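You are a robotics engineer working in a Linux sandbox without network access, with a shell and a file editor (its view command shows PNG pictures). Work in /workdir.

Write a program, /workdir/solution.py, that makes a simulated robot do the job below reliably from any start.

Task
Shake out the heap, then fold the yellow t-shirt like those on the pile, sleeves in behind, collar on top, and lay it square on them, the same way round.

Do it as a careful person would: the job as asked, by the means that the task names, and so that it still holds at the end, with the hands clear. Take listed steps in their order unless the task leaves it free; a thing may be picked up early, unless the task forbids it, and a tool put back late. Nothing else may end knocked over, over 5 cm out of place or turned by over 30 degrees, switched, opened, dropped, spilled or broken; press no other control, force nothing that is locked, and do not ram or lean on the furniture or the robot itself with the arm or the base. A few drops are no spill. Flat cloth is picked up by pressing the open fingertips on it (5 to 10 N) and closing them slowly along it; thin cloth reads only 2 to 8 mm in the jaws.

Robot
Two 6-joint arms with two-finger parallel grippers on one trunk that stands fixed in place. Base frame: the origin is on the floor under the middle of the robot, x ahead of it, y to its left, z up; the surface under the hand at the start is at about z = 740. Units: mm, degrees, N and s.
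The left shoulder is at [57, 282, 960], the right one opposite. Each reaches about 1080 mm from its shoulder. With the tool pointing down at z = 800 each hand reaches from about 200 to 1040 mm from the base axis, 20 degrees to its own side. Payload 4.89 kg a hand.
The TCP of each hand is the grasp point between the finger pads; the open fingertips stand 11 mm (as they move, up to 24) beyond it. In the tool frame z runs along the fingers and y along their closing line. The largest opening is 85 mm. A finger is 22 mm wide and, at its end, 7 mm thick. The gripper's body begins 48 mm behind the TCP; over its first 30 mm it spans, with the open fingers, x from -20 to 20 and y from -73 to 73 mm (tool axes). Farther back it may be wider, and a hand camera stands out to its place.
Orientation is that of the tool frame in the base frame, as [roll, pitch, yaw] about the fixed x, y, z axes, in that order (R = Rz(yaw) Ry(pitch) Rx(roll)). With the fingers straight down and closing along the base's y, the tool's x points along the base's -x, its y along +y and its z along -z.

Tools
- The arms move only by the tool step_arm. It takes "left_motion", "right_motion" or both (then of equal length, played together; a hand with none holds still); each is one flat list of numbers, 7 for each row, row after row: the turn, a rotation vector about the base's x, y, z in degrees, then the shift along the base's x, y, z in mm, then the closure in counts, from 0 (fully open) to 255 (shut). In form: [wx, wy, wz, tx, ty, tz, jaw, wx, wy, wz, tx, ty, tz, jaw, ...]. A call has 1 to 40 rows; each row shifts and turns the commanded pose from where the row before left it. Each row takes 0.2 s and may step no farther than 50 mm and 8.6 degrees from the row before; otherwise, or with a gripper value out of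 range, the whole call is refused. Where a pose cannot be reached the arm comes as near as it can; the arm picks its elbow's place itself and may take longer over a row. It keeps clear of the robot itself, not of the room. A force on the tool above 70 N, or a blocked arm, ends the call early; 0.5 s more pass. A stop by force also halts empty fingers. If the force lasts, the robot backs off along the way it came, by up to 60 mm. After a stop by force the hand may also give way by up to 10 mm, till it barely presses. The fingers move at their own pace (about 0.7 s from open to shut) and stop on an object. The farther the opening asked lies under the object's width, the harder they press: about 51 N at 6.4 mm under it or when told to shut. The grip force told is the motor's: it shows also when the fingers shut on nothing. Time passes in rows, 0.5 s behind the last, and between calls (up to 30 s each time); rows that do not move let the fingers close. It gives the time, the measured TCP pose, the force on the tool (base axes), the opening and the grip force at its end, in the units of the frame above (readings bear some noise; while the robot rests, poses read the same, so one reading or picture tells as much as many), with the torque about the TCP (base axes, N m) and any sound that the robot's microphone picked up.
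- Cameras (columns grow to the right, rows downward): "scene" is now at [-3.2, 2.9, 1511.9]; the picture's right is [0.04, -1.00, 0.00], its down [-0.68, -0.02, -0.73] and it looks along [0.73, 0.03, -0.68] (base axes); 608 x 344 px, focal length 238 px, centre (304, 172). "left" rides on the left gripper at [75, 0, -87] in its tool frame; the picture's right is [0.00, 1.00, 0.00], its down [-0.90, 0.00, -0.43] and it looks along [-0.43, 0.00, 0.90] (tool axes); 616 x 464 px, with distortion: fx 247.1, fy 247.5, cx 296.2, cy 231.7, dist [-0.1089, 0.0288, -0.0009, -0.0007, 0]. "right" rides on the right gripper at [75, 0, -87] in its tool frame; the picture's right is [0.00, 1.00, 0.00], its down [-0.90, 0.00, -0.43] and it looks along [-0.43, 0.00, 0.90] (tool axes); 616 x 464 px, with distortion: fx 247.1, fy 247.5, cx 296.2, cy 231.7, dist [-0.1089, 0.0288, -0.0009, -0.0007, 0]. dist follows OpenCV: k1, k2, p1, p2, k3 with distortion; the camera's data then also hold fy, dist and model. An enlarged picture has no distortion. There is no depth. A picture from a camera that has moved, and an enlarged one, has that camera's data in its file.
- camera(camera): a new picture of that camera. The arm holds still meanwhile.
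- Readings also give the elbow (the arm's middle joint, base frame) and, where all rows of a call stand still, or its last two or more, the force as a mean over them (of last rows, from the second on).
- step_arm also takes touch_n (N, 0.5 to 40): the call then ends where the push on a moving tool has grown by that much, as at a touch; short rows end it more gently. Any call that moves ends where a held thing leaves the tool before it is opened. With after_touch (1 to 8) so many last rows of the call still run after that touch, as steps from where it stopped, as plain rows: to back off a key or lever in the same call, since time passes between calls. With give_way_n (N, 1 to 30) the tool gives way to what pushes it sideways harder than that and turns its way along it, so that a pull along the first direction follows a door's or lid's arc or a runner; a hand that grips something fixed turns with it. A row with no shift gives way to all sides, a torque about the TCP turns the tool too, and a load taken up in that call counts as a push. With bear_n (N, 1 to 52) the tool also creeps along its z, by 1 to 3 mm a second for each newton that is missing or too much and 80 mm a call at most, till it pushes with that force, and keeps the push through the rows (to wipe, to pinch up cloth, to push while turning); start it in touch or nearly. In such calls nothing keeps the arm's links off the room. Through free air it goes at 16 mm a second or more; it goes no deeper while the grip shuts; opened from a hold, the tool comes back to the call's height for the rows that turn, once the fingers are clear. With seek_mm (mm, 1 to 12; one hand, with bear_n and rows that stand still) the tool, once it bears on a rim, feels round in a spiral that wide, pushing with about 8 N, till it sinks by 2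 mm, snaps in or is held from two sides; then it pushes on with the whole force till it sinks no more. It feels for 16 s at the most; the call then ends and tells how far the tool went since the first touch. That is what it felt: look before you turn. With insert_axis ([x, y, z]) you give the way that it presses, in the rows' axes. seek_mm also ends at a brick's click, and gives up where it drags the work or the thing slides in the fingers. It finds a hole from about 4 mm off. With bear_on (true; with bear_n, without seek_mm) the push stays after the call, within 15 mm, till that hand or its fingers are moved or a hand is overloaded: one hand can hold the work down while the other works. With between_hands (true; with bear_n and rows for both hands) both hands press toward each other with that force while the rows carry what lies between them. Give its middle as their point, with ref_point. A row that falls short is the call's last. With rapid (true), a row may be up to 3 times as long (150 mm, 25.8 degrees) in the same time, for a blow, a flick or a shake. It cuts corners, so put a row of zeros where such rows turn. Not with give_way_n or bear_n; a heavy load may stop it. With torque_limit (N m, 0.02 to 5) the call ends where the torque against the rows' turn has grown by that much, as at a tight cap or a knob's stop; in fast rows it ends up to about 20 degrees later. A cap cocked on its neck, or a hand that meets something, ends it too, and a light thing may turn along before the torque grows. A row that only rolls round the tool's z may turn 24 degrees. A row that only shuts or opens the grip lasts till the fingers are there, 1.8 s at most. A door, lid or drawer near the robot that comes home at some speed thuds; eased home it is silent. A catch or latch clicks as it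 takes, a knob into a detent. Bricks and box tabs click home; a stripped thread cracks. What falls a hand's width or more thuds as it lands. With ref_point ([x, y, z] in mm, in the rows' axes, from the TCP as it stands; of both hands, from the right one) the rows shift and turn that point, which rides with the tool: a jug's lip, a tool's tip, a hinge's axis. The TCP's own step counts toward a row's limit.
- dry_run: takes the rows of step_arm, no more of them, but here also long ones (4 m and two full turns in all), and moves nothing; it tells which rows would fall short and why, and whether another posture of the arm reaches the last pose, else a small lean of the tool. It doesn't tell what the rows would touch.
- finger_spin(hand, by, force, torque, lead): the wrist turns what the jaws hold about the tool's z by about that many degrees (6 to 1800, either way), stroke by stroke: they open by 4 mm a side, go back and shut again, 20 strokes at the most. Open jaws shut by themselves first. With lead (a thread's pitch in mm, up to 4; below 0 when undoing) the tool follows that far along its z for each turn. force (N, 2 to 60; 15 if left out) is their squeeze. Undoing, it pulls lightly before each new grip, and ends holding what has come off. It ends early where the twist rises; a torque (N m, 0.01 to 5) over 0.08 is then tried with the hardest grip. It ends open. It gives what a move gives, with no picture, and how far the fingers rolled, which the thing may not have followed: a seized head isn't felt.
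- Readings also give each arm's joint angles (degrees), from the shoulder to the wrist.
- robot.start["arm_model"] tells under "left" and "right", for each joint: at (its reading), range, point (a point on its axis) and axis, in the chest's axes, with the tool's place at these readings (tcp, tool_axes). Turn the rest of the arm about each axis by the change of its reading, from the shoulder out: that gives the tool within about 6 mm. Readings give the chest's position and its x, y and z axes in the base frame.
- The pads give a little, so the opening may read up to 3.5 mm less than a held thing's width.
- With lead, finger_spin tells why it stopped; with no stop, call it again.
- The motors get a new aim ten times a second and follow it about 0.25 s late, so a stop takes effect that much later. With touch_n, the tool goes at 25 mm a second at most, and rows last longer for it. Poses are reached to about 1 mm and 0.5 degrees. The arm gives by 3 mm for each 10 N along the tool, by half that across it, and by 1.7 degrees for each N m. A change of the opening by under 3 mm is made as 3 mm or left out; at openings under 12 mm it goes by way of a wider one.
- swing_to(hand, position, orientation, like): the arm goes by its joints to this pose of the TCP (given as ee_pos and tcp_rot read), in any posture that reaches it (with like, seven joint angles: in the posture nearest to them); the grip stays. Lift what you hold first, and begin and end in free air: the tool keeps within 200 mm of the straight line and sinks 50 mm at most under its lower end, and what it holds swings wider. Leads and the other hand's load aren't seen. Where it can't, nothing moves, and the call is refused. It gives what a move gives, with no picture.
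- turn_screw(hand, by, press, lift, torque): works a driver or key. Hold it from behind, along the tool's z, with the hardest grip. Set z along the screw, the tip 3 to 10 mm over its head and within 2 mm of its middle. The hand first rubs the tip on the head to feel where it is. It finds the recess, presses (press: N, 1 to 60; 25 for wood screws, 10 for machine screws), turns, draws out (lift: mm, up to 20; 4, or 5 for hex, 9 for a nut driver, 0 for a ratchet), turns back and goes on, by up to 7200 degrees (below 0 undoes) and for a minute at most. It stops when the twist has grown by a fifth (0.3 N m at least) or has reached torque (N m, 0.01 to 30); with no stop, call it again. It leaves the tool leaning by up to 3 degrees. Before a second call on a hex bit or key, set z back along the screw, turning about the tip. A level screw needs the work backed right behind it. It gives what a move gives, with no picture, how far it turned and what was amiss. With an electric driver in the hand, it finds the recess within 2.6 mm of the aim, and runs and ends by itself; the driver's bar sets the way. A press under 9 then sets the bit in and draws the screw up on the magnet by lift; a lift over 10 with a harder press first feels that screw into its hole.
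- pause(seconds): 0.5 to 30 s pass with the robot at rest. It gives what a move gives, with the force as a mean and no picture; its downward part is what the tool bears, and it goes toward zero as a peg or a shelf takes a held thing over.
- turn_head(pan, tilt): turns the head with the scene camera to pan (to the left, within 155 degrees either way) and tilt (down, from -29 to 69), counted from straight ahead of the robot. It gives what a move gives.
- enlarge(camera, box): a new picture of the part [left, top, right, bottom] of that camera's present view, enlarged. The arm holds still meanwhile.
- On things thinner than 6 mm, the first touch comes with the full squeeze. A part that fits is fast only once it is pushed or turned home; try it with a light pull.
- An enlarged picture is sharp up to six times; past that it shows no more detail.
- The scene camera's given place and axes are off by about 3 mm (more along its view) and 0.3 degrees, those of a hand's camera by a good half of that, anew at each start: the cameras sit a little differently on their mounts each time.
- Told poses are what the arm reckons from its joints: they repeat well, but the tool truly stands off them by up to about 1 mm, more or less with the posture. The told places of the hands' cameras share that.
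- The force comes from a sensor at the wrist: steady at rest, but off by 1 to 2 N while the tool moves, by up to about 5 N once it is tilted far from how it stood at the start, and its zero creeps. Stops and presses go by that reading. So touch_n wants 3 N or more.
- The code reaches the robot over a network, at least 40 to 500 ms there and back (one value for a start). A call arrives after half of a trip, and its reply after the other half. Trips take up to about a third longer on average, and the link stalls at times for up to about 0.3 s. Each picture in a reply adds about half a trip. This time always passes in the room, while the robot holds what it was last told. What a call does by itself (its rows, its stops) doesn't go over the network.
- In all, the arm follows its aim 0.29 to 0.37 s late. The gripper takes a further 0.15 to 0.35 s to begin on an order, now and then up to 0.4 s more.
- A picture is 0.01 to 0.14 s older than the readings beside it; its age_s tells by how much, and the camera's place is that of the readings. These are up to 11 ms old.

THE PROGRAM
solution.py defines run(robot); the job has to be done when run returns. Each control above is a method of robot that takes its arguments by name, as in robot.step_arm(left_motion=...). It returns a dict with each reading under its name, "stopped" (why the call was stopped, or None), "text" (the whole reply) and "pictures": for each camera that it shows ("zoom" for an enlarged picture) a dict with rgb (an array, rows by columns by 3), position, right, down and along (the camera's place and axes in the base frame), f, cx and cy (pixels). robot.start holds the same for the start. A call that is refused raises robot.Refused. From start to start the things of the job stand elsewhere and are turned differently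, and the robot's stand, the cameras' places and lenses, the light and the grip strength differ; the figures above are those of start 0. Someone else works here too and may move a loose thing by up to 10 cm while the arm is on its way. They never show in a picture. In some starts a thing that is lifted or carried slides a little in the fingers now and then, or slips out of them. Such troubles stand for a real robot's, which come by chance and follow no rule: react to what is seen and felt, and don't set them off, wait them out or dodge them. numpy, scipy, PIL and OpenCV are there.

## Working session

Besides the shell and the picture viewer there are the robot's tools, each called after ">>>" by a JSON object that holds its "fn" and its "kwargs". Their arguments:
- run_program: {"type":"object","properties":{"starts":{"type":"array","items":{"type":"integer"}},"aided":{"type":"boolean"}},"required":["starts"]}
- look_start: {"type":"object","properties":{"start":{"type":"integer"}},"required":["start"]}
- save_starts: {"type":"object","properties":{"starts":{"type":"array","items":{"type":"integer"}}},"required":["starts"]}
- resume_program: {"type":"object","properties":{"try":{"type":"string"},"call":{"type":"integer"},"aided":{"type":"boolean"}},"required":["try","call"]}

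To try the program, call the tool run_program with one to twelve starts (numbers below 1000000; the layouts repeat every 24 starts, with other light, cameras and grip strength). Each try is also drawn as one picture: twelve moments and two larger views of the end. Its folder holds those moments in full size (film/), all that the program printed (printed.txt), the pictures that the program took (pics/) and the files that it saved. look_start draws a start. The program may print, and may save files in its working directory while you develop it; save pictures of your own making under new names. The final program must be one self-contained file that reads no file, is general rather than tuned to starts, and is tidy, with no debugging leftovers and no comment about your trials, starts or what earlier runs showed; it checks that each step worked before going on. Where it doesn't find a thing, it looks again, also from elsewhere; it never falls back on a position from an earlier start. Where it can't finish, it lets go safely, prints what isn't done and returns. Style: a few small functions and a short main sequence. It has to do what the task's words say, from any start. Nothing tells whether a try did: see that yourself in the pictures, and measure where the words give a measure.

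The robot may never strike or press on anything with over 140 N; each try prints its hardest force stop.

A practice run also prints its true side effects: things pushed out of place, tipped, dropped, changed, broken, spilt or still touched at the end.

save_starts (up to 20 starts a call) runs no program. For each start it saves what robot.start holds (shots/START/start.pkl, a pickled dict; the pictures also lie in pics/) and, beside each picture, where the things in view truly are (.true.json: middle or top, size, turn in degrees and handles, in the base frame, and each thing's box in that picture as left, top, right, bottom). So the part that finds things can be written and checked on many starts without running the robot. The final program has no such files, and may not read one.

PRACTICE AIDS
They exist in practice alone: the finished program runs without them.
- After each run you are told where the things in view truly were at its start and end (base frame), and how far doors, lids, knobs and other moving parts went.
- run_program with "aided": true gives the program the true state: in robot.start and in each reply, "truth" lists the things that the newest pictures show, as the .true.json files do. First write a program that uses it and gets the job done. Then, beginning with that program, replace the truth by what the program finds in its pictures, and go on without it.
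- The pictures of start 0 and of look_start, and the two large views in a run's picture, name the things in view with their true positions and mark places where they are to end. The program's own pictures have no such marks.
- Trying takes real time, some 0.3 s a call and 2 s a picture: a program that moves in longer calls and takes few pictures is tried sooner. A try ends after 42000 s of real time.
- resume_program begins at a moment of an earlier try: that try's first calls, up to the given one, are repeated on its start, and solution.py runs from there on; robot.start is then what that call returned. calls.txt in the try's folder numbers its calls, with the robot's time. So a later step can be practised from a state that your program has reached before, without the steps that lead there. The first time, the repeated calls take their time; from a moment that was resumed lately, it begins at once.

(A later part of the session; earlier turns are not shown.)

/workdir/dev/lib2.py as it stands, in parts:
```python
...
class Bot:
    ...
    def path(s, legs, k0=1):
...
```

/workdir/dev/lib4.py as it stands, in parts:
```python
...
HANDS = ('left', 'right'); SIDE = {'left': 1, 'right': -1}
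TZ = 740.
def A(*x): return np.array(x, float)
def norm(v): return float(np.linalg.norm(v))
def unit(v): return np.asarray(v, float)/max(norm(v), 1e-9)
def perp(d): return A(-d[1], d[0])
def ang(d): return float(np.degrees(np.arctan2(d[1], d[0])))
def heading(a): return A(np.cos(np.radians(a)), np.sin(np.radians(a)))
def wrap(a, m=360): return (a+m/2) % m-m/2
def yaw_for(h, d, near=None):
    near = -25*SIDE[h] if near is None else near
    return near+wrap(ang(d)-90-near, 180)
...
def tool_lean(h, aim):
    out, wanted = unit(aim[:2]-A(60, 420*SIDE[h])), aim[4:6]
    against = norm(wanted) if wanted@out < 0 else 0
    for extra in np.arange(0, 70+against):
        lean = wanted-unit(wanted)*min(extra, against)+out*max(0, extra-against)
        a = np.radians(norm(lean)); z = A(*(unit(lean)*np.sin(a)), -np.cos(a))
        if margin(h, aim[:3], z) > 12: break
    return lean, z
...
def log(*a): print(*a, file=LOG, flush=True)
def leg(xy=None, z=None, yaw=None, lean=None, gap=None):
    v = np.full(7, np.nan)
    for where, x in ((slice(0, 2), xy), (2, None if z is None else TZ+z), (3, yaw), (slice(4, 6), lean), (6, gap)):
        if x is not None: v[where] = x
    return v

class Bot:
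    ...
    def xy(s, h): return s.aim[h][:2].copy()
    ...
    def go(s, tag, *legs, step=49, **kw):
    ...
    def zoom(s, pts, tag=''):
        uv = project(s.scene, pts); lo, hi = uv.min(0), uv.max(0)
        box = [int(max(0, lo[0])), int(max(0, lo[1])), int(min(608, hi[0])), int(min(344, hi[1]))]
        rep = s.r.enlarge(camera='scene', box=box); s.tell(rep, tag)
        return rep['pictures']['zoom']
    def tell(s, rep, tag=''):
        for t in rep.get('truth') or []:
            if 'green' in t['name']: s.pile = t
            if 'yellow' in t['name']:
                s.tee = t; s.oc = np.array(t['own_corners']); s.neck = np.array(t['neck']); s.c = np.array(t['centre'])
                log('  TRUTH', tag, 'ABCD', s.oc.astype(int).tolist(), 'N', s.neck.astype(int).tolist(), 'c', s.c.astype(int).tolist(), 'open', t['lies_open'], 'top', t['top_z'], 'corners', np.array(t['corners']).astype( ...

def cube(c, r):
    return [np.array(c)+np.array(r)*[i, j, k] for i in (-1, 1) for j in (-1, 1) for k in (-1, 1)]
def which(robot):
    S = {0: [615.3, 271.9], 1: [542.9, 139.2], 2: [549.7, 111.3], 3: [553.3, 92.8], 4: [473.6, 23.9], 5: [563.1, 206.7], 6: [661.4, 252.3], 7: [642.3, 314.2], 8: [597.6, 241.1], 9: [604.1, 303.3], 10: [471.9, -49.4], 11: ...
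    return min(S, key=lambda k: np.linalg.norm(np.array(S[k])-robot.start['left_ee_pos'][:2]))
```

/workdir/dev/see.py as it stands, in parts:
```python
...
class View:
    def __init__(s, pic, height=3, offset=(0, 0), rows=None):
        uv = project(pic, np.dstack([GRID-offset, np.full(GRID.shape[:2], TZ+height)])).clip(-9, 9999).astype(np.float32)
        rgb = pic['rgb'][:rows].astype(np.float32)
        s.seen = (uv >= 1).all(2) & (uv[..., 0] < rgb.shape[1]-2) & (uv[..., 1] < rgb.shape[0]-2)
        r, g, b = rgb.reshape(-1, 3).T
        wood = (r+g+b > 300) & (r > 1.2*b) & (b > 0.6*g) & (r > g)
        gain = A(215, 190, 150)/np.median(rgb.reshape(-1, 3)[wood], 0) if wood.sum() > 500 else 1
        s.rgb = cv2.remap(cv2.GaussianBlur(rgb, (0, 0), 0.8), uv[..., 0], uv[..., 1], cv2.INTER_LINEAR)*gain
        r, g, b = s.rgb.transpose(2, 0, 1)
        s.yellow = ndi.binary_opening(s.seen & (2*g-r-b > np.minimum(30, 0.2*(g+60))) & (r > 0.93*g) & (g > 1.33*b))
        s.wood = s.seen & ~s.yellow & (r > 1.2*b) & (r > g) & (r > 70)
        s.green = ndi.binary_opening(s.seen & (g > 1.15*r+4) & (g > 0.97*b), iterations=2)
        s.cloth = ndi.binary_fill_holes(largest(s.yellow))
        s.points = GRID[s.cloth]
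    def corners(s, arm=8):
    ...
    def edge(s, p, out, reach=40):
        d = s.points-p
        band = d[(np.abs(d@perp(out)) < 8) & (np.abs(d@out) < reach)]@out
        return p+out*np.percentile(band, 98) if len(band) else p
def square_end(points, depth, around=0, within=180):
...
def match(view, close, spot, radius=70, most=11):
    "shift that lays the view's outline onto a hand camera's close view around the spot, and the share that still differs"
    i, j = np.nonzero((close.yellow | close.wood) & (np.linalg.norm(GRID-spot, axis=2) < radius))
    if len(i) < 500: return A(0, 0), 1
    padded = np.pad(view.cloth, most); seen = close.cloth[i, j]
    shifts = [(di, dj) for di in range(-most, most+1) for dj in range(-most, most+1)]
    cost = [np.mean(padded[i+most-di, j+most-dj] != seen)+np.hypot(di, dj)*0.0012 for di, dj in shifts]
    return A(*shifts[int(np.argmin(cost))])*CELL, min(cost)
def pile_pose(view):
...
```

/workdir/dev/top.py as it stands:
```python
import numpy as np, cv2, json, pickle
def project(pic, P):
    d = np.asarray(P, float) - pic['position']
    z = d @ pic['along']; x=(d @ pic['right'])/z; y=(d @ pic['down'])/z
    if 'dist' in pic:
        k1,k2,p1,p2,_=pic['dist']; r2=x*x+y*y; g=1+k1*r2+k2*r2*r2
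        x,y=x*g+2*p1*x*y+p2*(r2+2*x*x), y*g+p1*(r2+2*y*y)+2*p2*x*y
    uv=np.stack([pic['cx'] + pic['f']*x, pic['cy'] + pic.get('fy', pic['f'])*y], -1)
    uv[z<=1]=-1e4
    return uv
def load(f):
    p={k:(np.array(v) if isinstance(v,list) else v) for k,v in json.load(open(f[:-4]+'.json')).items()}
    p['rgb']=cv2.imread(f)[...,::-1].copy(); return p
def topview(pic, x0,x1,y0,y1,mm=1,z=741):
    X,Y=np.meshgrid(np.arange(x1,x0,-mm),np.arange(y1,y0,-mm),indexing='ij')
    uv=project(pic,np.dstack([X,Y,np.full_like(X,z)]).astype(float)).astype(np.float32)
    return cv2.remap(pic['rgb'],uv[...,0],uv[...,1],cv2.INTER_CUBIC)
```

View /workdir/dev/s.png

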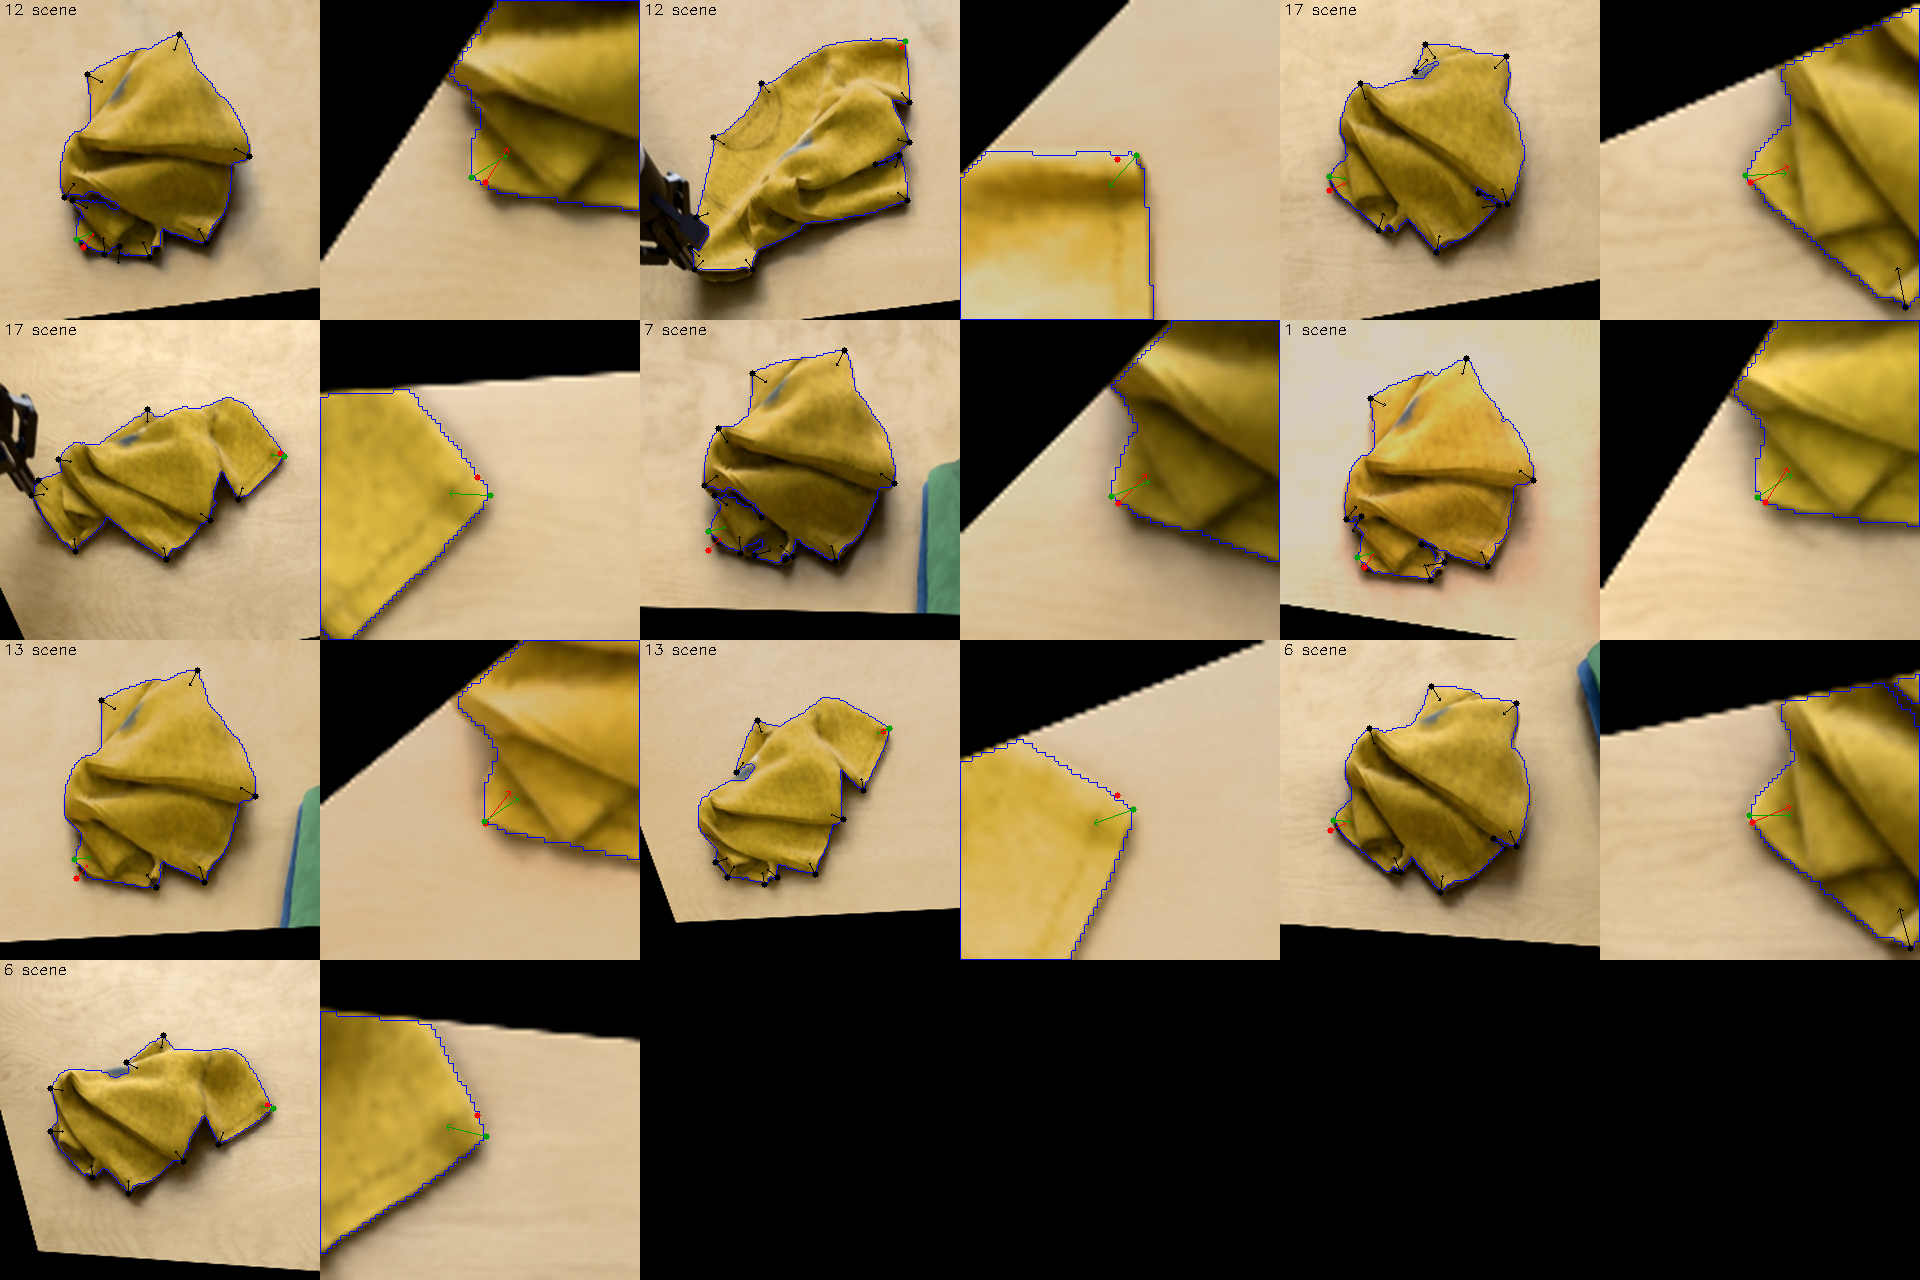

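```bash
cd /workdir; sed -i 's/s.cloth = ndi.binary_fill_holes(largest(s.yellow))/s.cloth = ndi.binary_fill_holes(ndi.binary_closing(largest(s.yellow), iterations=3))/' dev/see.py
cat > dev/e5.py <<'E'
V = {12: dict(twist=0, s1=(15, 0),  s2=0, lmax=0,  deep=30, ptilt=10, bag=0, ftilt=45, stroke=1),
     17: dict(twist=1, s1=(50, 0),  s2=0, lmax=20, deep=24, ptilt=10, bag=1, ftilt=45, stroke=0),
     14: dict(twist=1, s1=(5, 50),  s2=0, lmax=0,  deep=30, ptilt=0,  bag=1, ftilt=30, stroke=1),
     23: dict(twist=0, s1=None,     s2=1, lmax=25, deep=36, ptilt=10, bag=1, ftilt=45, stroke=1),
     10: dict(twist=1, s1=(25, 30), s2=1, lmax=15, deep=30, ptilt=15, bag=0, ftilt=45, stroke=0),
     20: dict(twist=0, s1=(80, 0),  s2=0, lmax=5,  deep=30, ptilt=10, bag=0, ftilt=45, stroke=1)}
PARK = {h: leg([430, 470*SIDE[h]], 260, 0, [0, 0]) for h in HANDS}
class Trouble(Exception): pass

def look(b, tag, centre, half, height=3):
    return View(b.zoom(cube([*centre, TZ], [*half, 0]), tag), height, b.offset)

def pinch(b, view, spots, deep, yaw={}, tilt=0, thick=2, corner=False):
    gap = deep+10; drop = gap/2*np.sin(np.radians(tilt))
    def over(z): return {h: leg(e+u*(deep-gap/2), z, yaw_for(h, u, yaw.get(h)), u*tilt, gap) for h, (e, u) in spots.items()}
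    b.go('over', over(100), step=120)
    shifts = []
    for h, (e, u) in list(spots.items()):
        close = View(b.r.camera(camera=h)['pictures'][h], rows=250)
        if corner:
            p, w = min(close.corners(), key=lambda k: norm(k[0]-e)); log('  corner', h, e.round(), p.round(), round(ang(u)), round(ang(w)))
            spots[h] = p, unit(w+u) if corner == 2 else w
        else:
            d, cost = match(view, close, e); log('  match', h, d, round(cost, 3))
            spots[h] = e+d, u; shifts.append(d)
    if shifts and thick < 8: b.offset = b.offset+np.mean(shifts, 0)
    b.go('down', over(30+thick), over(thick+drop-1))
    b.go('close', *[{h: leg(e+u*(deep-gap/2*(1-f)), z-f*drop, gap=gap*(1-f)) for h, (e, u) in spots.items() for z in [b.aim[h][2]-TZ]} for f in (0, .5, 1)], bear_n=7)
    if any(b.last[h+'_finger_gap'] < 0.8 for h in spots): raise Trouble('empty')
    return spots

def release(b, hands, gap=24, stroke=None, park=True):
    tilt = {h: np.radians(norm(tool_lean(h, b.aim[h])[0])) for h in hands}
    z = {h: b.aim[h][2]-TZ+gap/2*np.sin(tilt[h])*0.7 for h in hands}
    b.go('open', {h: leg(z=z[h], gap=gap) for h in hands})
    legs = []
    if stroke: legs.append({h: leg(b.xy(h)+stroke[h]*38, z[h]+2) for h in hands}); legs.append({h: leg(z=z[h]+90) for h in hands})
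    else:
        back = {h: -tool_lean(h, b.aim[h])[1] for h in hands}
        legs += [{h: leg(b.xy(h)+back[h][:2]*d, z[h]+back[h][2]*d+up) for h in hands} for d, up in ((35, 0), (60, 60))]
    b.go('away', *legs, *([{h: PARK[h] for h in hands}] if park else []), step=120)

def fold(b, moves, tilt, k=0.7, zend=12):
    P0 = {h: b.xy(h) for h in moves}; legs = []
    for f in np.arange(1, 9)/8:
        w = (1-np.cos(np.pi*f))/4+f/2
        legs.append({h: leg(P0[h]+d*w, 2+k*norm(d)*np.sqrt(max(0, w*(1-w)))+zend*min(1, 3*f), lean=-unit(d)*tilt*f) for h, d in moves.items()})
    b.go('fold', *legs)

def run(robot):
    try: job(robot)
    except Trouble as e: print('trouble', e)

def job(robot):
    b = Bot(robot); k = which(robot); v = V[k]; log(k, v); b.tell(robot.start); b.offset = A(0, 0)
    b.go('park', PARK, step=120)
    whole = b.zoom(cube([700, -150, TZ], [330, 520, 0])); c = View(whole).points.mean(0); pile = pile_pose(View(whole, 38)); log(pile)
    Y = max(0, pile['centre'][1]+330)
    def both(x, half, z, **kw): return {h: leg([x, Y+SIDE[h]*half], z, **{a: c[h] if isinstance(c, dict) else c for a, c in kw.items()}) for h in HANDS}
    view = look(b, 'heap', c, (170, 170)); e, u = max(view.corners(), key=lambda k: k[0]@heading(115)); u = unit(view.points.mean(0)-A(25, 0)-e)
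    U = pinch(b, view, {'left': (e, u)}, 18, corner=2); p = b.xy('left'); u = unit(view.points.mean(0)-A(25, 0)-p)
    b.go('drag', dict(left=leg(z=40)), dict(left=leg(p-u*120, 55)), dict(left=leg(p-u*330, 35)))
    view = look(b, 'dragged', p-u*100, (260, 280)); p = b.xy('left')
    U.update(pinch(b, view, {'right': max(view.corners(), key=lambda k: norm(k[0]-p))}, 26, corner=1))
    turn = wrap(90-ang(b.xy('left')-b.xy('right'))); d0 = norm(b.xy('left')-b.xy('right'))
    yaw = {h: -90*SIDE[h] if v['twist'] else float(np.clip(b.aim[h][3]+turn, -110, 110)) for h in HANDS}
    b.go('rise', {h: leg(z=60) for h in HANDS}, both(620, max(d0/2, 215), 450, yaw=yaw))
    b.go('stretch', dict(both(620, 300, 450), step=10), touch_n=3)
    half = norm(b.xy('left')-b.xy('right'))/2-8; log('half', half)
    b.go('shake', *[both(x, half, z) for x, z in ((620, 450), (720, 500), (620, 430), (720, 500), (620, 430), (620, 430))], step=149)
    b.go('lay', both(840, half, 400), both(450, half, 45), both(415, half, 14), step=60)
    release(b, HANDS)
    view = look(b, 'laid', (580, Y), (270, 300)); s = square_end(view.points, 150); log(s); a, l = s['a'], s['l']
    if not (290 < s['width'] < 345 and s['fill'] > 0.9 and a[0] > 0.7): raise Trouble('hem not free')
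    pinch(b, view, {h: (view.edge(a*s['end']+l*(s['mid']+SIDE[h]*(s['width']/2-16)), a, 25), -a) for h in HANDS}, 22, yaw=dict(left=-90, right=90))
    half = norm(b.xy('left')-b.xy('right'))/2+3; x0 = (b.xy('left')[0]+b.xy('right')[0])/2; Lb = s['length']-22; straight = dict(left=-90, right=90)
    if v['s1']:
        up, past = v['s1']; xf = x0-Lb
        b.go('rise', both(x0-Lb*0.15, half, Lb*0.35, yaw=straight), both(x0-Lb*0.55, half, Lb*0.8), both(xf-past, half, Lb+up))
        b.zoom(cube([xf, Y, 900], [120, 280, 160]), 'hem up')
        b.go('lay', both(xf+Lb*0.4, half, (Lb+up)*0.85), both(765, half, 45, lean=[-30, 0]), both(785, half, 9))
    else:
        b.go('rise', {h: leg(z=50) for h in HANDS}, both(400, half, 480, yaw=straight))
        b.go('lay', both(330, half, 470), both(330, half, 470), both(420, half, 385), both(765, half, 35, lean=[-30, 0]), both(785, half, 9))
    release(b, HANDS, stroke={h: A(1, 0) for h in HANDS})
    view = look(b, 'flat', (580, Y), (270, 300)); s = square_end(view.points, 150, 0, 20); log(s)
    if s['length'] < 410: raise Trouble('not flat')
    def sleeve(side):
        t, q = view.points@s['a'], side*(view.points@s['l']-s['mid']); top = t < s['end']-s['length']/2
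        far = q[top].max(); return view.edge(s['a']*t[top & (q > far-14)].mean()+s['l']*(s['mid']+side*far), side*s['l'])
    if v['s2']:
        l = s['l']; pinch(b, view, {h: (sleeve(SIDE[h]), -SIDE[h]*l) for h in HANDS}, 22, yaw=dict(left=0, right=0), thick=4)
        b.go('up', {h: leg(z=25) for h in HANDS})
        b.go('stretch', dict({h: leg(b.xy(h)+SIDE[h]*l*70, 12) for h in HANDS}, step=10), touch_n=3)
        release(b, HANDS, stroke={h: SIDE[h]*l for h in HANDS})
        view = look(b, 'sleeves', (580, Y), (270, 300)); s = square_end(view.points, 150, 0, 20); log(s)
    w = 93
    for side in (1, -1):
        a, l = s['a'], s['l']
        if side < 0: s['mid'] += s['width']/2-w
        P = dict(far=view.edge(a*(s['end']-20)+l*(s['mid']+side*155), side*l), near=sleeve(side))
        same, other = HANDS[::side]
        o = {same: 'near', other: 'far'} if norm(tool_lean(other, A(*P['far'], TZ, 0, 0, 0, 0))[0]) < 8 else {same: 'far', other: 'near'}
        pinch(b, view, {h: (P[n], -side*l) for h, n in o.items()}, 22, yaw=dict(left=0, right=0))
        fold(b, {h: -side*l*2*(side*(P[n]@l-s['mid'])-w-22+2) for h, n in o.items()}, 50, zend=10 if side > 0 else 14)
        release(b, HANDS)
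        view = look(b, 'side', (580, Y), (270, 270)); s = square_end(view.points, 150, 0, 20); log(s)
    a, l = s['a'], s['l']
    spots = {h: (view.edge(a*s['end']+l*(s['mid']+SIDE[h]*64), a), -a) for h in HANDS}
    top = s['end']-s['length']; moves = {h: a*(top+10+26+26-e@a) for h, (e, u) in spots.items()}
    pinch(b, view, spots, 26, thick=4, yaw=straight)
    fold(b, moves, 50, k=0.6, zend=18)
    release(b, HANDS, 28)
    # pile
    pc = pile['centre']
    b.go('above', dict(right=leg(pc+A(0, 30), 300, 90, [0, 0], 0)), step=120)
    pic = b.r.camera(camera='right')['pictures']['right']
    b.go('feel', dict(right=leg(pc-pile['a']*50, 62)), step=120)
    b.go('touch', dict(right=leg(z=10), step=10), touch_n=3); H = b.aim['right'][2]-TZ+b.last['right_wrist_force'][2]*0.3
    b.go('back', dict(right=leg(z=140)), dict(right=PARK['right']), step=120)
    pile = pile_pose(View(pic, H-3, rows=250)); log(H, pile, b.pile); pc, pa = pile['centre'], pile['a']; pl = perp(pa)
    view = look(b, 'half', (470, Y), (190, 200)); s = square_end(View(b.pic, 12, b.offset).points, 150, 0, 20); log(s); a, l = s['a'], s['l']
    t0 = (view.points@a).min(); Lk = s['end']-t0; log('packet', Lk, s['width'])
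    spots = {h: (view.edge(a*t0+l*(s['mid']+SIDE[h]*66), -a), a) for h in HANDS}
    Lg = s['end']-np.mean([e@a for e, u in spots.values()])-v['deep']
    pinch(b, view, spots, v['deep'], thick=8, yaw=straight, tilt=v['ptilt']); half = norm(b.xy('left')-b.xy('right'))/2+2
    goal = pc+pa*(Lg-Lk/2); diag = unit(pa*(Lg-Lk/2)-pl*half)
    for delta in range(0, 300, 5):
        if norm(tool_lean('left', A(*(goal+pl*half-diag*delta), TZ+H+14, 0, 0, 0, 0))[0]) <= v['lmax']: break
    log('delta', delta, 'Lg', Lg); end = goal-diag*delta; m = (b.xy('left')+b.xy('right'))/2
    def pair(p, d, z, tilt=0): return {h: leg(p+perp(d)*SIDE[h]*half, z, ang(d)-90*SIDE[h], -d*tilt) for h in HANDS}
    b.go('lift', pair(m+a*Lg*0.15, a, Lg*0.45), pair(m+a*Lg*0.6, a, Lg*0.9), pair(m+a*Lg*0.8, a, Lg+H+25), pair(end-pa*(Lg+45), pa, Lg+H+20))
    if v['bag']: b.go('jiggle', *[pair(end-pa*(Lg+45), pa, Lg+H+z) for z in (70, 20, 70, 20)], step=120)
    b.zoom(cube([*(end-pa*Lg), 880], [130, 190, 140]), 'carried')
    b.go('lay', pair(end-pa*(Lg-25), pa, H+Lg*0.85), pair(end-pa*30, pa, H+45, v['ftilt']), pair(end, pa, H+14, v['ftilt']))
    b.zoom(cube([*((pc+end-pa*100)/2), 790], [190, 200, 30]), 'down')
    if delta:
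        release(b, ['left'], stroke={'left': pa} if v['stroke'] else None)
        b.zoom(cube([*((pc+end-pa*100)/2), 790], [190, 200, 30]), 'left off')
        b.go('pull', dict(right=leg(b.xy('right')+diag*delta), step=25))
        release(b, ['right'], stroke={'right': pa} if v['stroke'] else None)
    else: release(b, HANDS, stroke={h: pa for h in HANDS} if v['stroke'] else None)
    b.zoom(cube([*pc, 790], [160, 160, 30]), 'end')
    b.go('above', dict(right=leg(pc+A(0, 30), 300, 90, [0, 0], 0)), step=120)
    b.r.camera(camera='right')
E
sed -i "s/        return rep\['pictures'\]\['zoom'\]/        s.pic = rep['pictures']['zoom']; return s.pic/" dev/lib4.py
cat dev/lib4.py dev/see.py dev/e5.py > solution.py
cat > dev/t5.py <<'E'
import sys, os, json, glob; sys.path[:0]=['/workdir','/workdir/dev']
os.chdir('/tmp')
from mock import *
from top import load
import solution as S, numpy as np, time
Z=sorted(glob.glob('/workdir/runs/009_start17/pics/*zoom.png'))
PIC={'heap':1,'dragged':2,'laid':5,'flat':7,'sleeves':7,'side':9,'half':13}
for st in S.V:
    class M(Mock):
        def enlarge(s,camera,box):
            assert box[2]>box[0] and box[3]>box[1], box
            return dict(pictures={'zoom':s.start['pictures']['scene']},truth=s.start['truth'])
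        def camera(s,camera): return {'pictures':{camera:dict(S.LAST,rgb=S.LAST['rgb'])}}
    m=M(st); T=json.load(open(f'/workdir/shots/{st}/pics/000_scene.true.json'))['things']; m.start['truth']=T
    zoom=S.Bot.zoom; View=S.View; n=[0]
    def fake(b,pts,tag=''):
        p=zoom(b,pts,tag)
        if tag in PIC:
            k=PIC[tag]
            if tag=='side': k+=2*n[0]; n[0]+=1
            p=load(Z[k])
        b.pic=S.LAST=p; return p
    pp=S.pile_pose; first=[]
    def pile(v):
        if not first: first.append(pp(v))
        return first[0]
    S.Bot.zoom=fake; S.View=lambda pic,height=3,offset=(0,0),rows=None: View(pic,height,offset); S.pile_pose=pile; t=time.time()
    S.run(m); print(st,'t',m.t,m.calls,time.time()-t, first); S.Bot.zoom=zoom; S.View=View; S.pile_pose=pp
E
python dev/t5.py; grep delta /tmp/log.txt;  tail -42 /tmp/log.txt | grep -v TRUTH| cut -c1-200
```

```text
  REACH call 39 {'left': (3, array([380., 251., 940.]), 619, {'j1': 10, 'sh': -22, 'el': 152, 'j5': 96, 'j6': -45})}
12 t 95.80000000000038 51 1.5836834907531738 [{'centre': array([ 635.6060791, -227.0892334]), 'a': array([ 0.99846035, -0.05547006]), 'length': 220.10504150390625, 'width': 174.8415069580078, 'filled': [np.int64(652), np.int64(645)]}]
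  REACH call 39 {'left': (3, array([380., 251., 940.]), 619, {'j1': 10, 'sh': -22, 'el': 152, 'j5': 96, 'j6': -45})}
  REACH call 47 {'right': (39, array([ 751., -131., 1015.]), 113, {'j1': 12, 'sh': 36, 'el': 61, 'j5': 90, 'j6': -180})}
  REACH call 48 {'right': (1, array([ 762., -137., 1015.]), 106, {'j1': 12, 'sh': 37, 'el': 59, 'j5': 90, 'j6': 174}), 'left': (24, array([ 872., -335.,  997.]), -21, {'j1': 34, 'sh': 88, 'el': 0, 'j5': 82, 'j6': 130})}
  REACH call 49 {'left': (3, array([ 872., -335.,  997.]), -21, {'j1': 34, 'sh': 88, 'el': 0, 'j5': 82, 'j6': 130})}
  REACH call 50 {'left': (1, array([ 849., -335.,  981.]), -3, {'j1': 35, 'sh': 89, 'el': 0, 'j5': 82, 'j6': 131})}
  REACH call 52 {'right': (5, array([ 526., -307.,  951.]), 517, {'j1': -3, 'sh': -4, 'el': 137, 'j5': 88, 'j6': -175})}
17 t 110.80000000000057 53 2.4879274368286133 [{'centre': array([ 726., -282.]), 'a': array([-1.0000000e+00,  1.2246468e-16]), 'length': 220.0, 'width': 176.0, 'filled': [np.int64(665), np.int64(678)]}]
  REACH call 39 {'left': (3, array([380., 251., 940.]), 619, {'j1': 10, 'sh': -22, 'el': 152, 'j5': 96, 'j6': -45})}
14 t 103.00000000000043 55 1.6462574005126953 [{'centre': array([ 786.74597168, -229.20495605]), 'a': array([0.99589321, 0.09053575]), 'length': 223.9854278564453, 'width': 176.36363220214844, 'filled': [np.int64(610), np.int64(670)]}]
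  REACH call 46 {'left': (3, array([380., 251., 940.]), 619, {'j1': 10, 'sh': -22, 'el': 152, 'j5': 96, 'j6': -45})}
  REACH call 54 {'right': (39, array([ 824., -141., 1003.]), 58, {'j1': 11, 'sh': 47, 'el': 44, 'j5': 90, 'j6': -174})}
  REACH call 55 {'right': (3, array([ 854., -155., 1003.]), 36, {'j1': 9, 'sh': 52, 'el': 35, 'j5': 90, 'j6': 173}), 'left': (24, array([ 967., -350.,  985.]), -103, {'j1': 32, 'sh': 89, 'el': 0, 'j5': 83, 'j6': 115})}
  REACH call 56 {'left': (3, array([ 967., -350.,  985.]), -103, {'j1': 32, 'sh': 89, 'el': 0, 'j5': 83, 'j6': 115})}
delta 0 Lg 195.55395081521704
delta 0 Lg 201.55395081521704
delta 75 Lg 195.55395081521704
delta 0 Lg 189.55395081521704
close[3] t=56.6 w=1 | l [794, 182, 741, 2, 0, 0, 0] d[-0.0, 0.0, 0.0] F[0.0, 0.0, 0.0] gap 3.0 gf 0.1 | r [495, 202, 741, 2, 0, 0, 0] d[-0.1, 0.0, 0.0] F[0.0, 0.0, 0.0] gap 3.0 gf 0.1
fold[8] t=59.0 w=1 | l [797, 93, 752, 2, -2, 50, 0] d[-0.0, 0.0, -0.1] F[0.0, 0.0, 0.0] gap 3.0 gf 0.1 | r [500, 54, 752, 2, -2, 50, 0] d[0.1, 0.0, -0.0] F[0.0, 0.0, 0.0] gap 3.0 gf 0.1
open[1] t=60.0 w=1 | l [797, 93, 758, 2, -2, 50, 24] d[0.0, 0.0, 0.1] F[0.0, 0.0, 0.0] gap 24.0 gf 0.1 | r [500, 54, 758, 2, -2, 50, 24] d[0.0, 0.0, 0.1] F[0.0, 0.0, 0.0] gap 24.0 gf 0.1
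away[7] t=62.2 w=1 | l [430, 470, 1000, 0, 0, 0, 24] d[0.0, 0.0, 0.0] F[0.0, 0.0, 0.0] gap 24.0 gf 0.1 | r [430, -470, 1000, 0, 0, 0, 24] d[0.0, 0.0, 0.0] F[0.0, 0.0, 0.0] gap 24.0 gf 0.1
{'a': array([0.99948705, 0.03202544]), 'l': array([-0.03202544,  0.99948705]), 'mid': np.float64(-13.140715741374535), 'width': np.float64(251.24131377799293), 'end': np.float64(824.1139260751817), 'l
over[6] t=64.2 w=1 | l [808, -106, 840, 2, 0, 0, 32] d[0.0, 0.0, -0.1] F[0.0, 0.0, 0.0] gap 32.0 gf 0.1 | r [495, -152, 840, 2, 0, 0, 32] d[-0.0, -0.0, 0.0] F[0.0, 0.0, 0.0] gap 32.0 gf 0.1
  match right [0. 0.] 0.0
  match left [0. 0.] 0.0
down[3] t=65.6 w=1 | l [808, -106, 741, 2, 0, 0, 32] d[0.0, -0.0, 0.0] F[0.0, 0.0, 0.0] gap 32.0 gf 0.1 | r [495, -152, 741, 2, 0, 0, 32] d[-0.0, -0.0, 0.0] F[0.0, 0.0, 0.0] gap 32.0 gf 0.1
close[3] t=67.0 w=1 | l [807, -90, 741, 2, 0, 0, 0] d[-0.0, -0.1, -0.0] F[0.0, 0.0, 0.0] gap 3.0 gf 0.1 | r [495, -136, 741, 2, 0, 0, 0] d[-0.0, -0.0, 0.0] F[0.0, 0.0, 0.0] gap 3.0 gf 0.1
fold[8] t=69.4 w=1 | l [805, -1, 756, 2, 2, -50, 0] d[0.0, 0.0, 0.1] F[0.0, 0.0, 0.0] gap 3.0 gf 0.1 | r [489, 24, 756, 2, 2, -50, 0] d[0.0, 0.0, -0.0] F[0.0, 0.0, 0.0] gap 3.0 gf 0.1
open[1] t=70.4 w=1 | l [805, -1, 763, 2, 2, -50, 24] d[0.0, 0.0, -0.0] F[0.0, 0.0, 0.0] gap 24.0 gf 0.1 | r [489, 25, 762, 2, 2, -50, 24] d[0.0, 0.0, -0.0] F[0.0, 0.0, 0.0] gap 24.0 gf 0.1
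away[7] t=72.6 w=1 | l [430, 470, 1000, 0, 0, 0, 24] d[0.0, 0.0, 0.0] F[0.0, 0.0, 0.0] gap 24.0 gf 0.1 | r [430, -470, 1000, 0, 0, 0, 24] d[0.0, 0.0, 0.0] F[0.0, 0.0, 0.0] gap 24.0 gf 0.1
{'a': array([0.99980139, 0.01992935]), 'l': array([-0.01992935,  0.99980139]), 'mid': np.float64(34.202689164199384), 'width': np.float64(190.82139304826836), 'end': np.float64(826.5918596678799), 'le
over[6] t=74.6 w=1 | l [820, 115, 840, -89, 0, 0, 36] d[-0.0, 0.0, 0.0] F[0.0, 0.0, 0.0] gap 36.00000000000001 gf 0.1 | r [816, -14, 840, 91, 0, 0, 36] d[-0.0, -0.1, 0.0] F[0.0, 0.0, 0.0] gap 36.00000
  match left [0. 0.] 0.0
  match right [0. 0.] 0.0
down[3] t=76.0 w=1 | l [820, 115, 743, -89, 0, 0, 36] d[0.1, 0.0, 0.0] F[0.0, 0.0, 0.0] gap 36.00000000000001 gf 0.1 | r [816, -14, 743, 91, 0, 0, 36] d[-0.0, 0.0, 0.0] F[0.0, 0.0, 0.0] gap 36.0000000
close[3] t=77.4 w=1 | l [802, 114, 743, -89, 0, 0, 0] d[0.0, -0.0, 0.0] F[0.0, 0.0, 0.0] gap 3.0 gf 0.1 | r [798, -14, 743, 91, 0, 0, 0] d[0.1, -0.0, 0.0] F[0.0, 0.0, 0.0] gap 3.0 gf 0.1
fold[16] t=81.4 w=1 | l [412, 106, 760, -89, 50, 1, 0] d[-0.1, -0.1, -0.0] F[0.0, 0.0, 0.0] gap 3.0 gf 0.1 | r [415, -22, 760, 91, 50, 1, 0] d[-0.0, 0.0, 0.1] F[0.0, 0.0, 0.0] gap 3.0 gf 0.1
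open[1] t=82.4 w=1 | l [412, 106, 767, -89, 50, 1, 28] d[0.0, 0.0, -0.0] F[0.0, 0.0, 0.0] gap 28.000000000000004 gf 0.1 | r [414, -22, 768, 91, 50, 1, 28] d[0.0, 0.0, -0.0] F[0.0, 0.0, 0.0] gap 28.000
away[7] t=84.6 w=1 | l [430, 470, 1000, 0, 0, 0, 28] d[0.0, 0.0, 0.0] F[0.0, 0.0, 0.0] gap 28.000000000000004 gf 0.1 | r [430, -470, 1000, 0, 0, 0, 28] d[0.0, 0.0, 0.0] F[0.0, 0.0, 0.0] gap 28.0000000
above[4] t=86.2 w=1 | r [840, -233, 1040, 90, 0, 0, 0] d[0.0, -0.0, 0.0] F[0.0, 0.0, 0.0] gap 3.0 gf 0.1
feel[3] t=87.6 w=1 | r [889, -274, 802, 90, 0, 0, 0] d[-0.0, 0.0, 0.0] F[0.0, 0.0, 0.0] gap 3.0 gf 0.1
touch[6] t=89.2 w=1 | r [889, -274, 750, 90, 0, 0, 0] d[0.0, 0.0, 17.3] F[0.0, 0.0, 0.0] gap 3.0 gf 0.1
    touch []
back[6] t=91.2 w=1 | r [430, -470, 1000, 0, 0, 0, 0] d[0.0, 0.0, 0.0] F[0.0, 0.0, 0.0] gap 3.0 gf 0.1
27.299999999999955 {'centre': array([ 840.29412842, -263.17645264]), 'a': array([-0.97618706,  0.21693047]), 'length': 225.39073181152344, 'width': 177.44911193847656, 'filled': [np.int64(653), np.int
{'a': array([ 0.99980743, -0.01962391]), 'l': array([0.01962391, 0.99980743]), 'mid': np.float64(58.62691781348077), 'width': np.float64(190.678426688662), 'end': np.float64(611.0006624224337), 'lengt
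packet 235.1515634670319 190.678426688662
over[5] t=93.0 w=2 | l [400, 117, 840, -91, 10, 0, 46] d[0.0, 0.0, 0.1] F[0.0, 0.0, 0.0] gap 46.00000000000001 gf 0.1 | r [399, -15, 840, 89, 10, 0, 46] d[-0.0, 0.0, -0.0] F[0.0, 0.0, 0.0] gap 46.0000
  match left [0. 0.] 0.0
  match right [0. 0.] 0.0
down[3] t=94.4 w=2 | l [400, 117, 751, -91, 10, 0, 46] d[0.0, 0.0, -0.0] F[0.0, 0.0, 0.0] gap 46.00000000000001 gf 0.1 | r [399, -15, 751, 89, 10, 0, 46] d[-0.0, -0.1, 0.1] F[0.0, 0.0, 0.0] gap 46.000
close[3] t=95.8 w=2 | l [423, 116, 747, -91, 10, 0, 0] d[0.0, -0.0, -0.0] F[0.0, 0.0, 0.0] gap 3.0 gf 0.1 | r [422, -16, 747, 89, 10, 0, 0] d[-0.0, -0.0, -0.0] F[0.0, 0.0, 0.0] gap 3.0 gf 0.1
delta 0 Lg 189.55395081521704
lift[65] t=110.4 w=3 | l [984, -365, 977, 77, 0, 0, 0] d[0.0, 0.0, 0.0] F[0.0, 0.0, 0.0] gap 3.0 gf 0.1 | r [1014, -232, 977, 257, 0, 0, 0] d[-0.0, 0.0, -0.0] F[0.0, 0.0, 0.0] gap 3.0 gf 0.1
jiggle[4] t=112.0 w=3 | l [984, -365, 977, 77, 0, 0, 0] d[-0.1, 0.0, -0.1] F[0.0, 0.0, 0.0] gap 3.0 gf 0.1 | r [1014, -232, 977, 257, 0, 0, 0] d[0.1, 0.0, -0.0] F[0.0, 0.0, 0.0] gap 3.0 gf 0.1Traceback (most recent call last):
  File "/workdir/dev/t5.py", line 28, in <module>
    S.run(m); print(st,'t',m.t,m.calls,time.time()-t, first); S.Bot.zoom=zoom; S.View=View; S.pile_pose=pp
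    ~~~~~^^^
  File "/workdir/solution.py", line 239, in run
    try: job(robot)
         ~~~^^^^^^^
  File "/workdir/solution.py", line 323, in job
    b.go('lay', pair(end-pa*(Lg-25), pa, H+Lg*0.85), pair(end-pa*30, pa, H+45, v['ftilt']), pair(end, pa, H+14, v['ftilt']))
    ~~~~^^^^^^^^^^^^^^^^^^^^^^^^^^^^^^^^^^^^^^^^^^^^^^^^^^^^^^^^^^^^^^^^^^^^^^^^^^^^^^^^^^^^^^^^^^^^^^^^^^^^^^^^^^^^^^^^^^^^
  File "/workdir/solution.py", line 75, in go
    rows, aim = s.rows(legs, step); n = len(next(iter(rows.values())))
                ~~~~~~^^^^^^^^^^^^
  File "/workdir/solution.py", line 70, in rows
    else: raise RuntimeError('no path')
          ^^^^^^^^^^^^^^^^^^^^^^^^^^^^^
RuntimeError: no path
```

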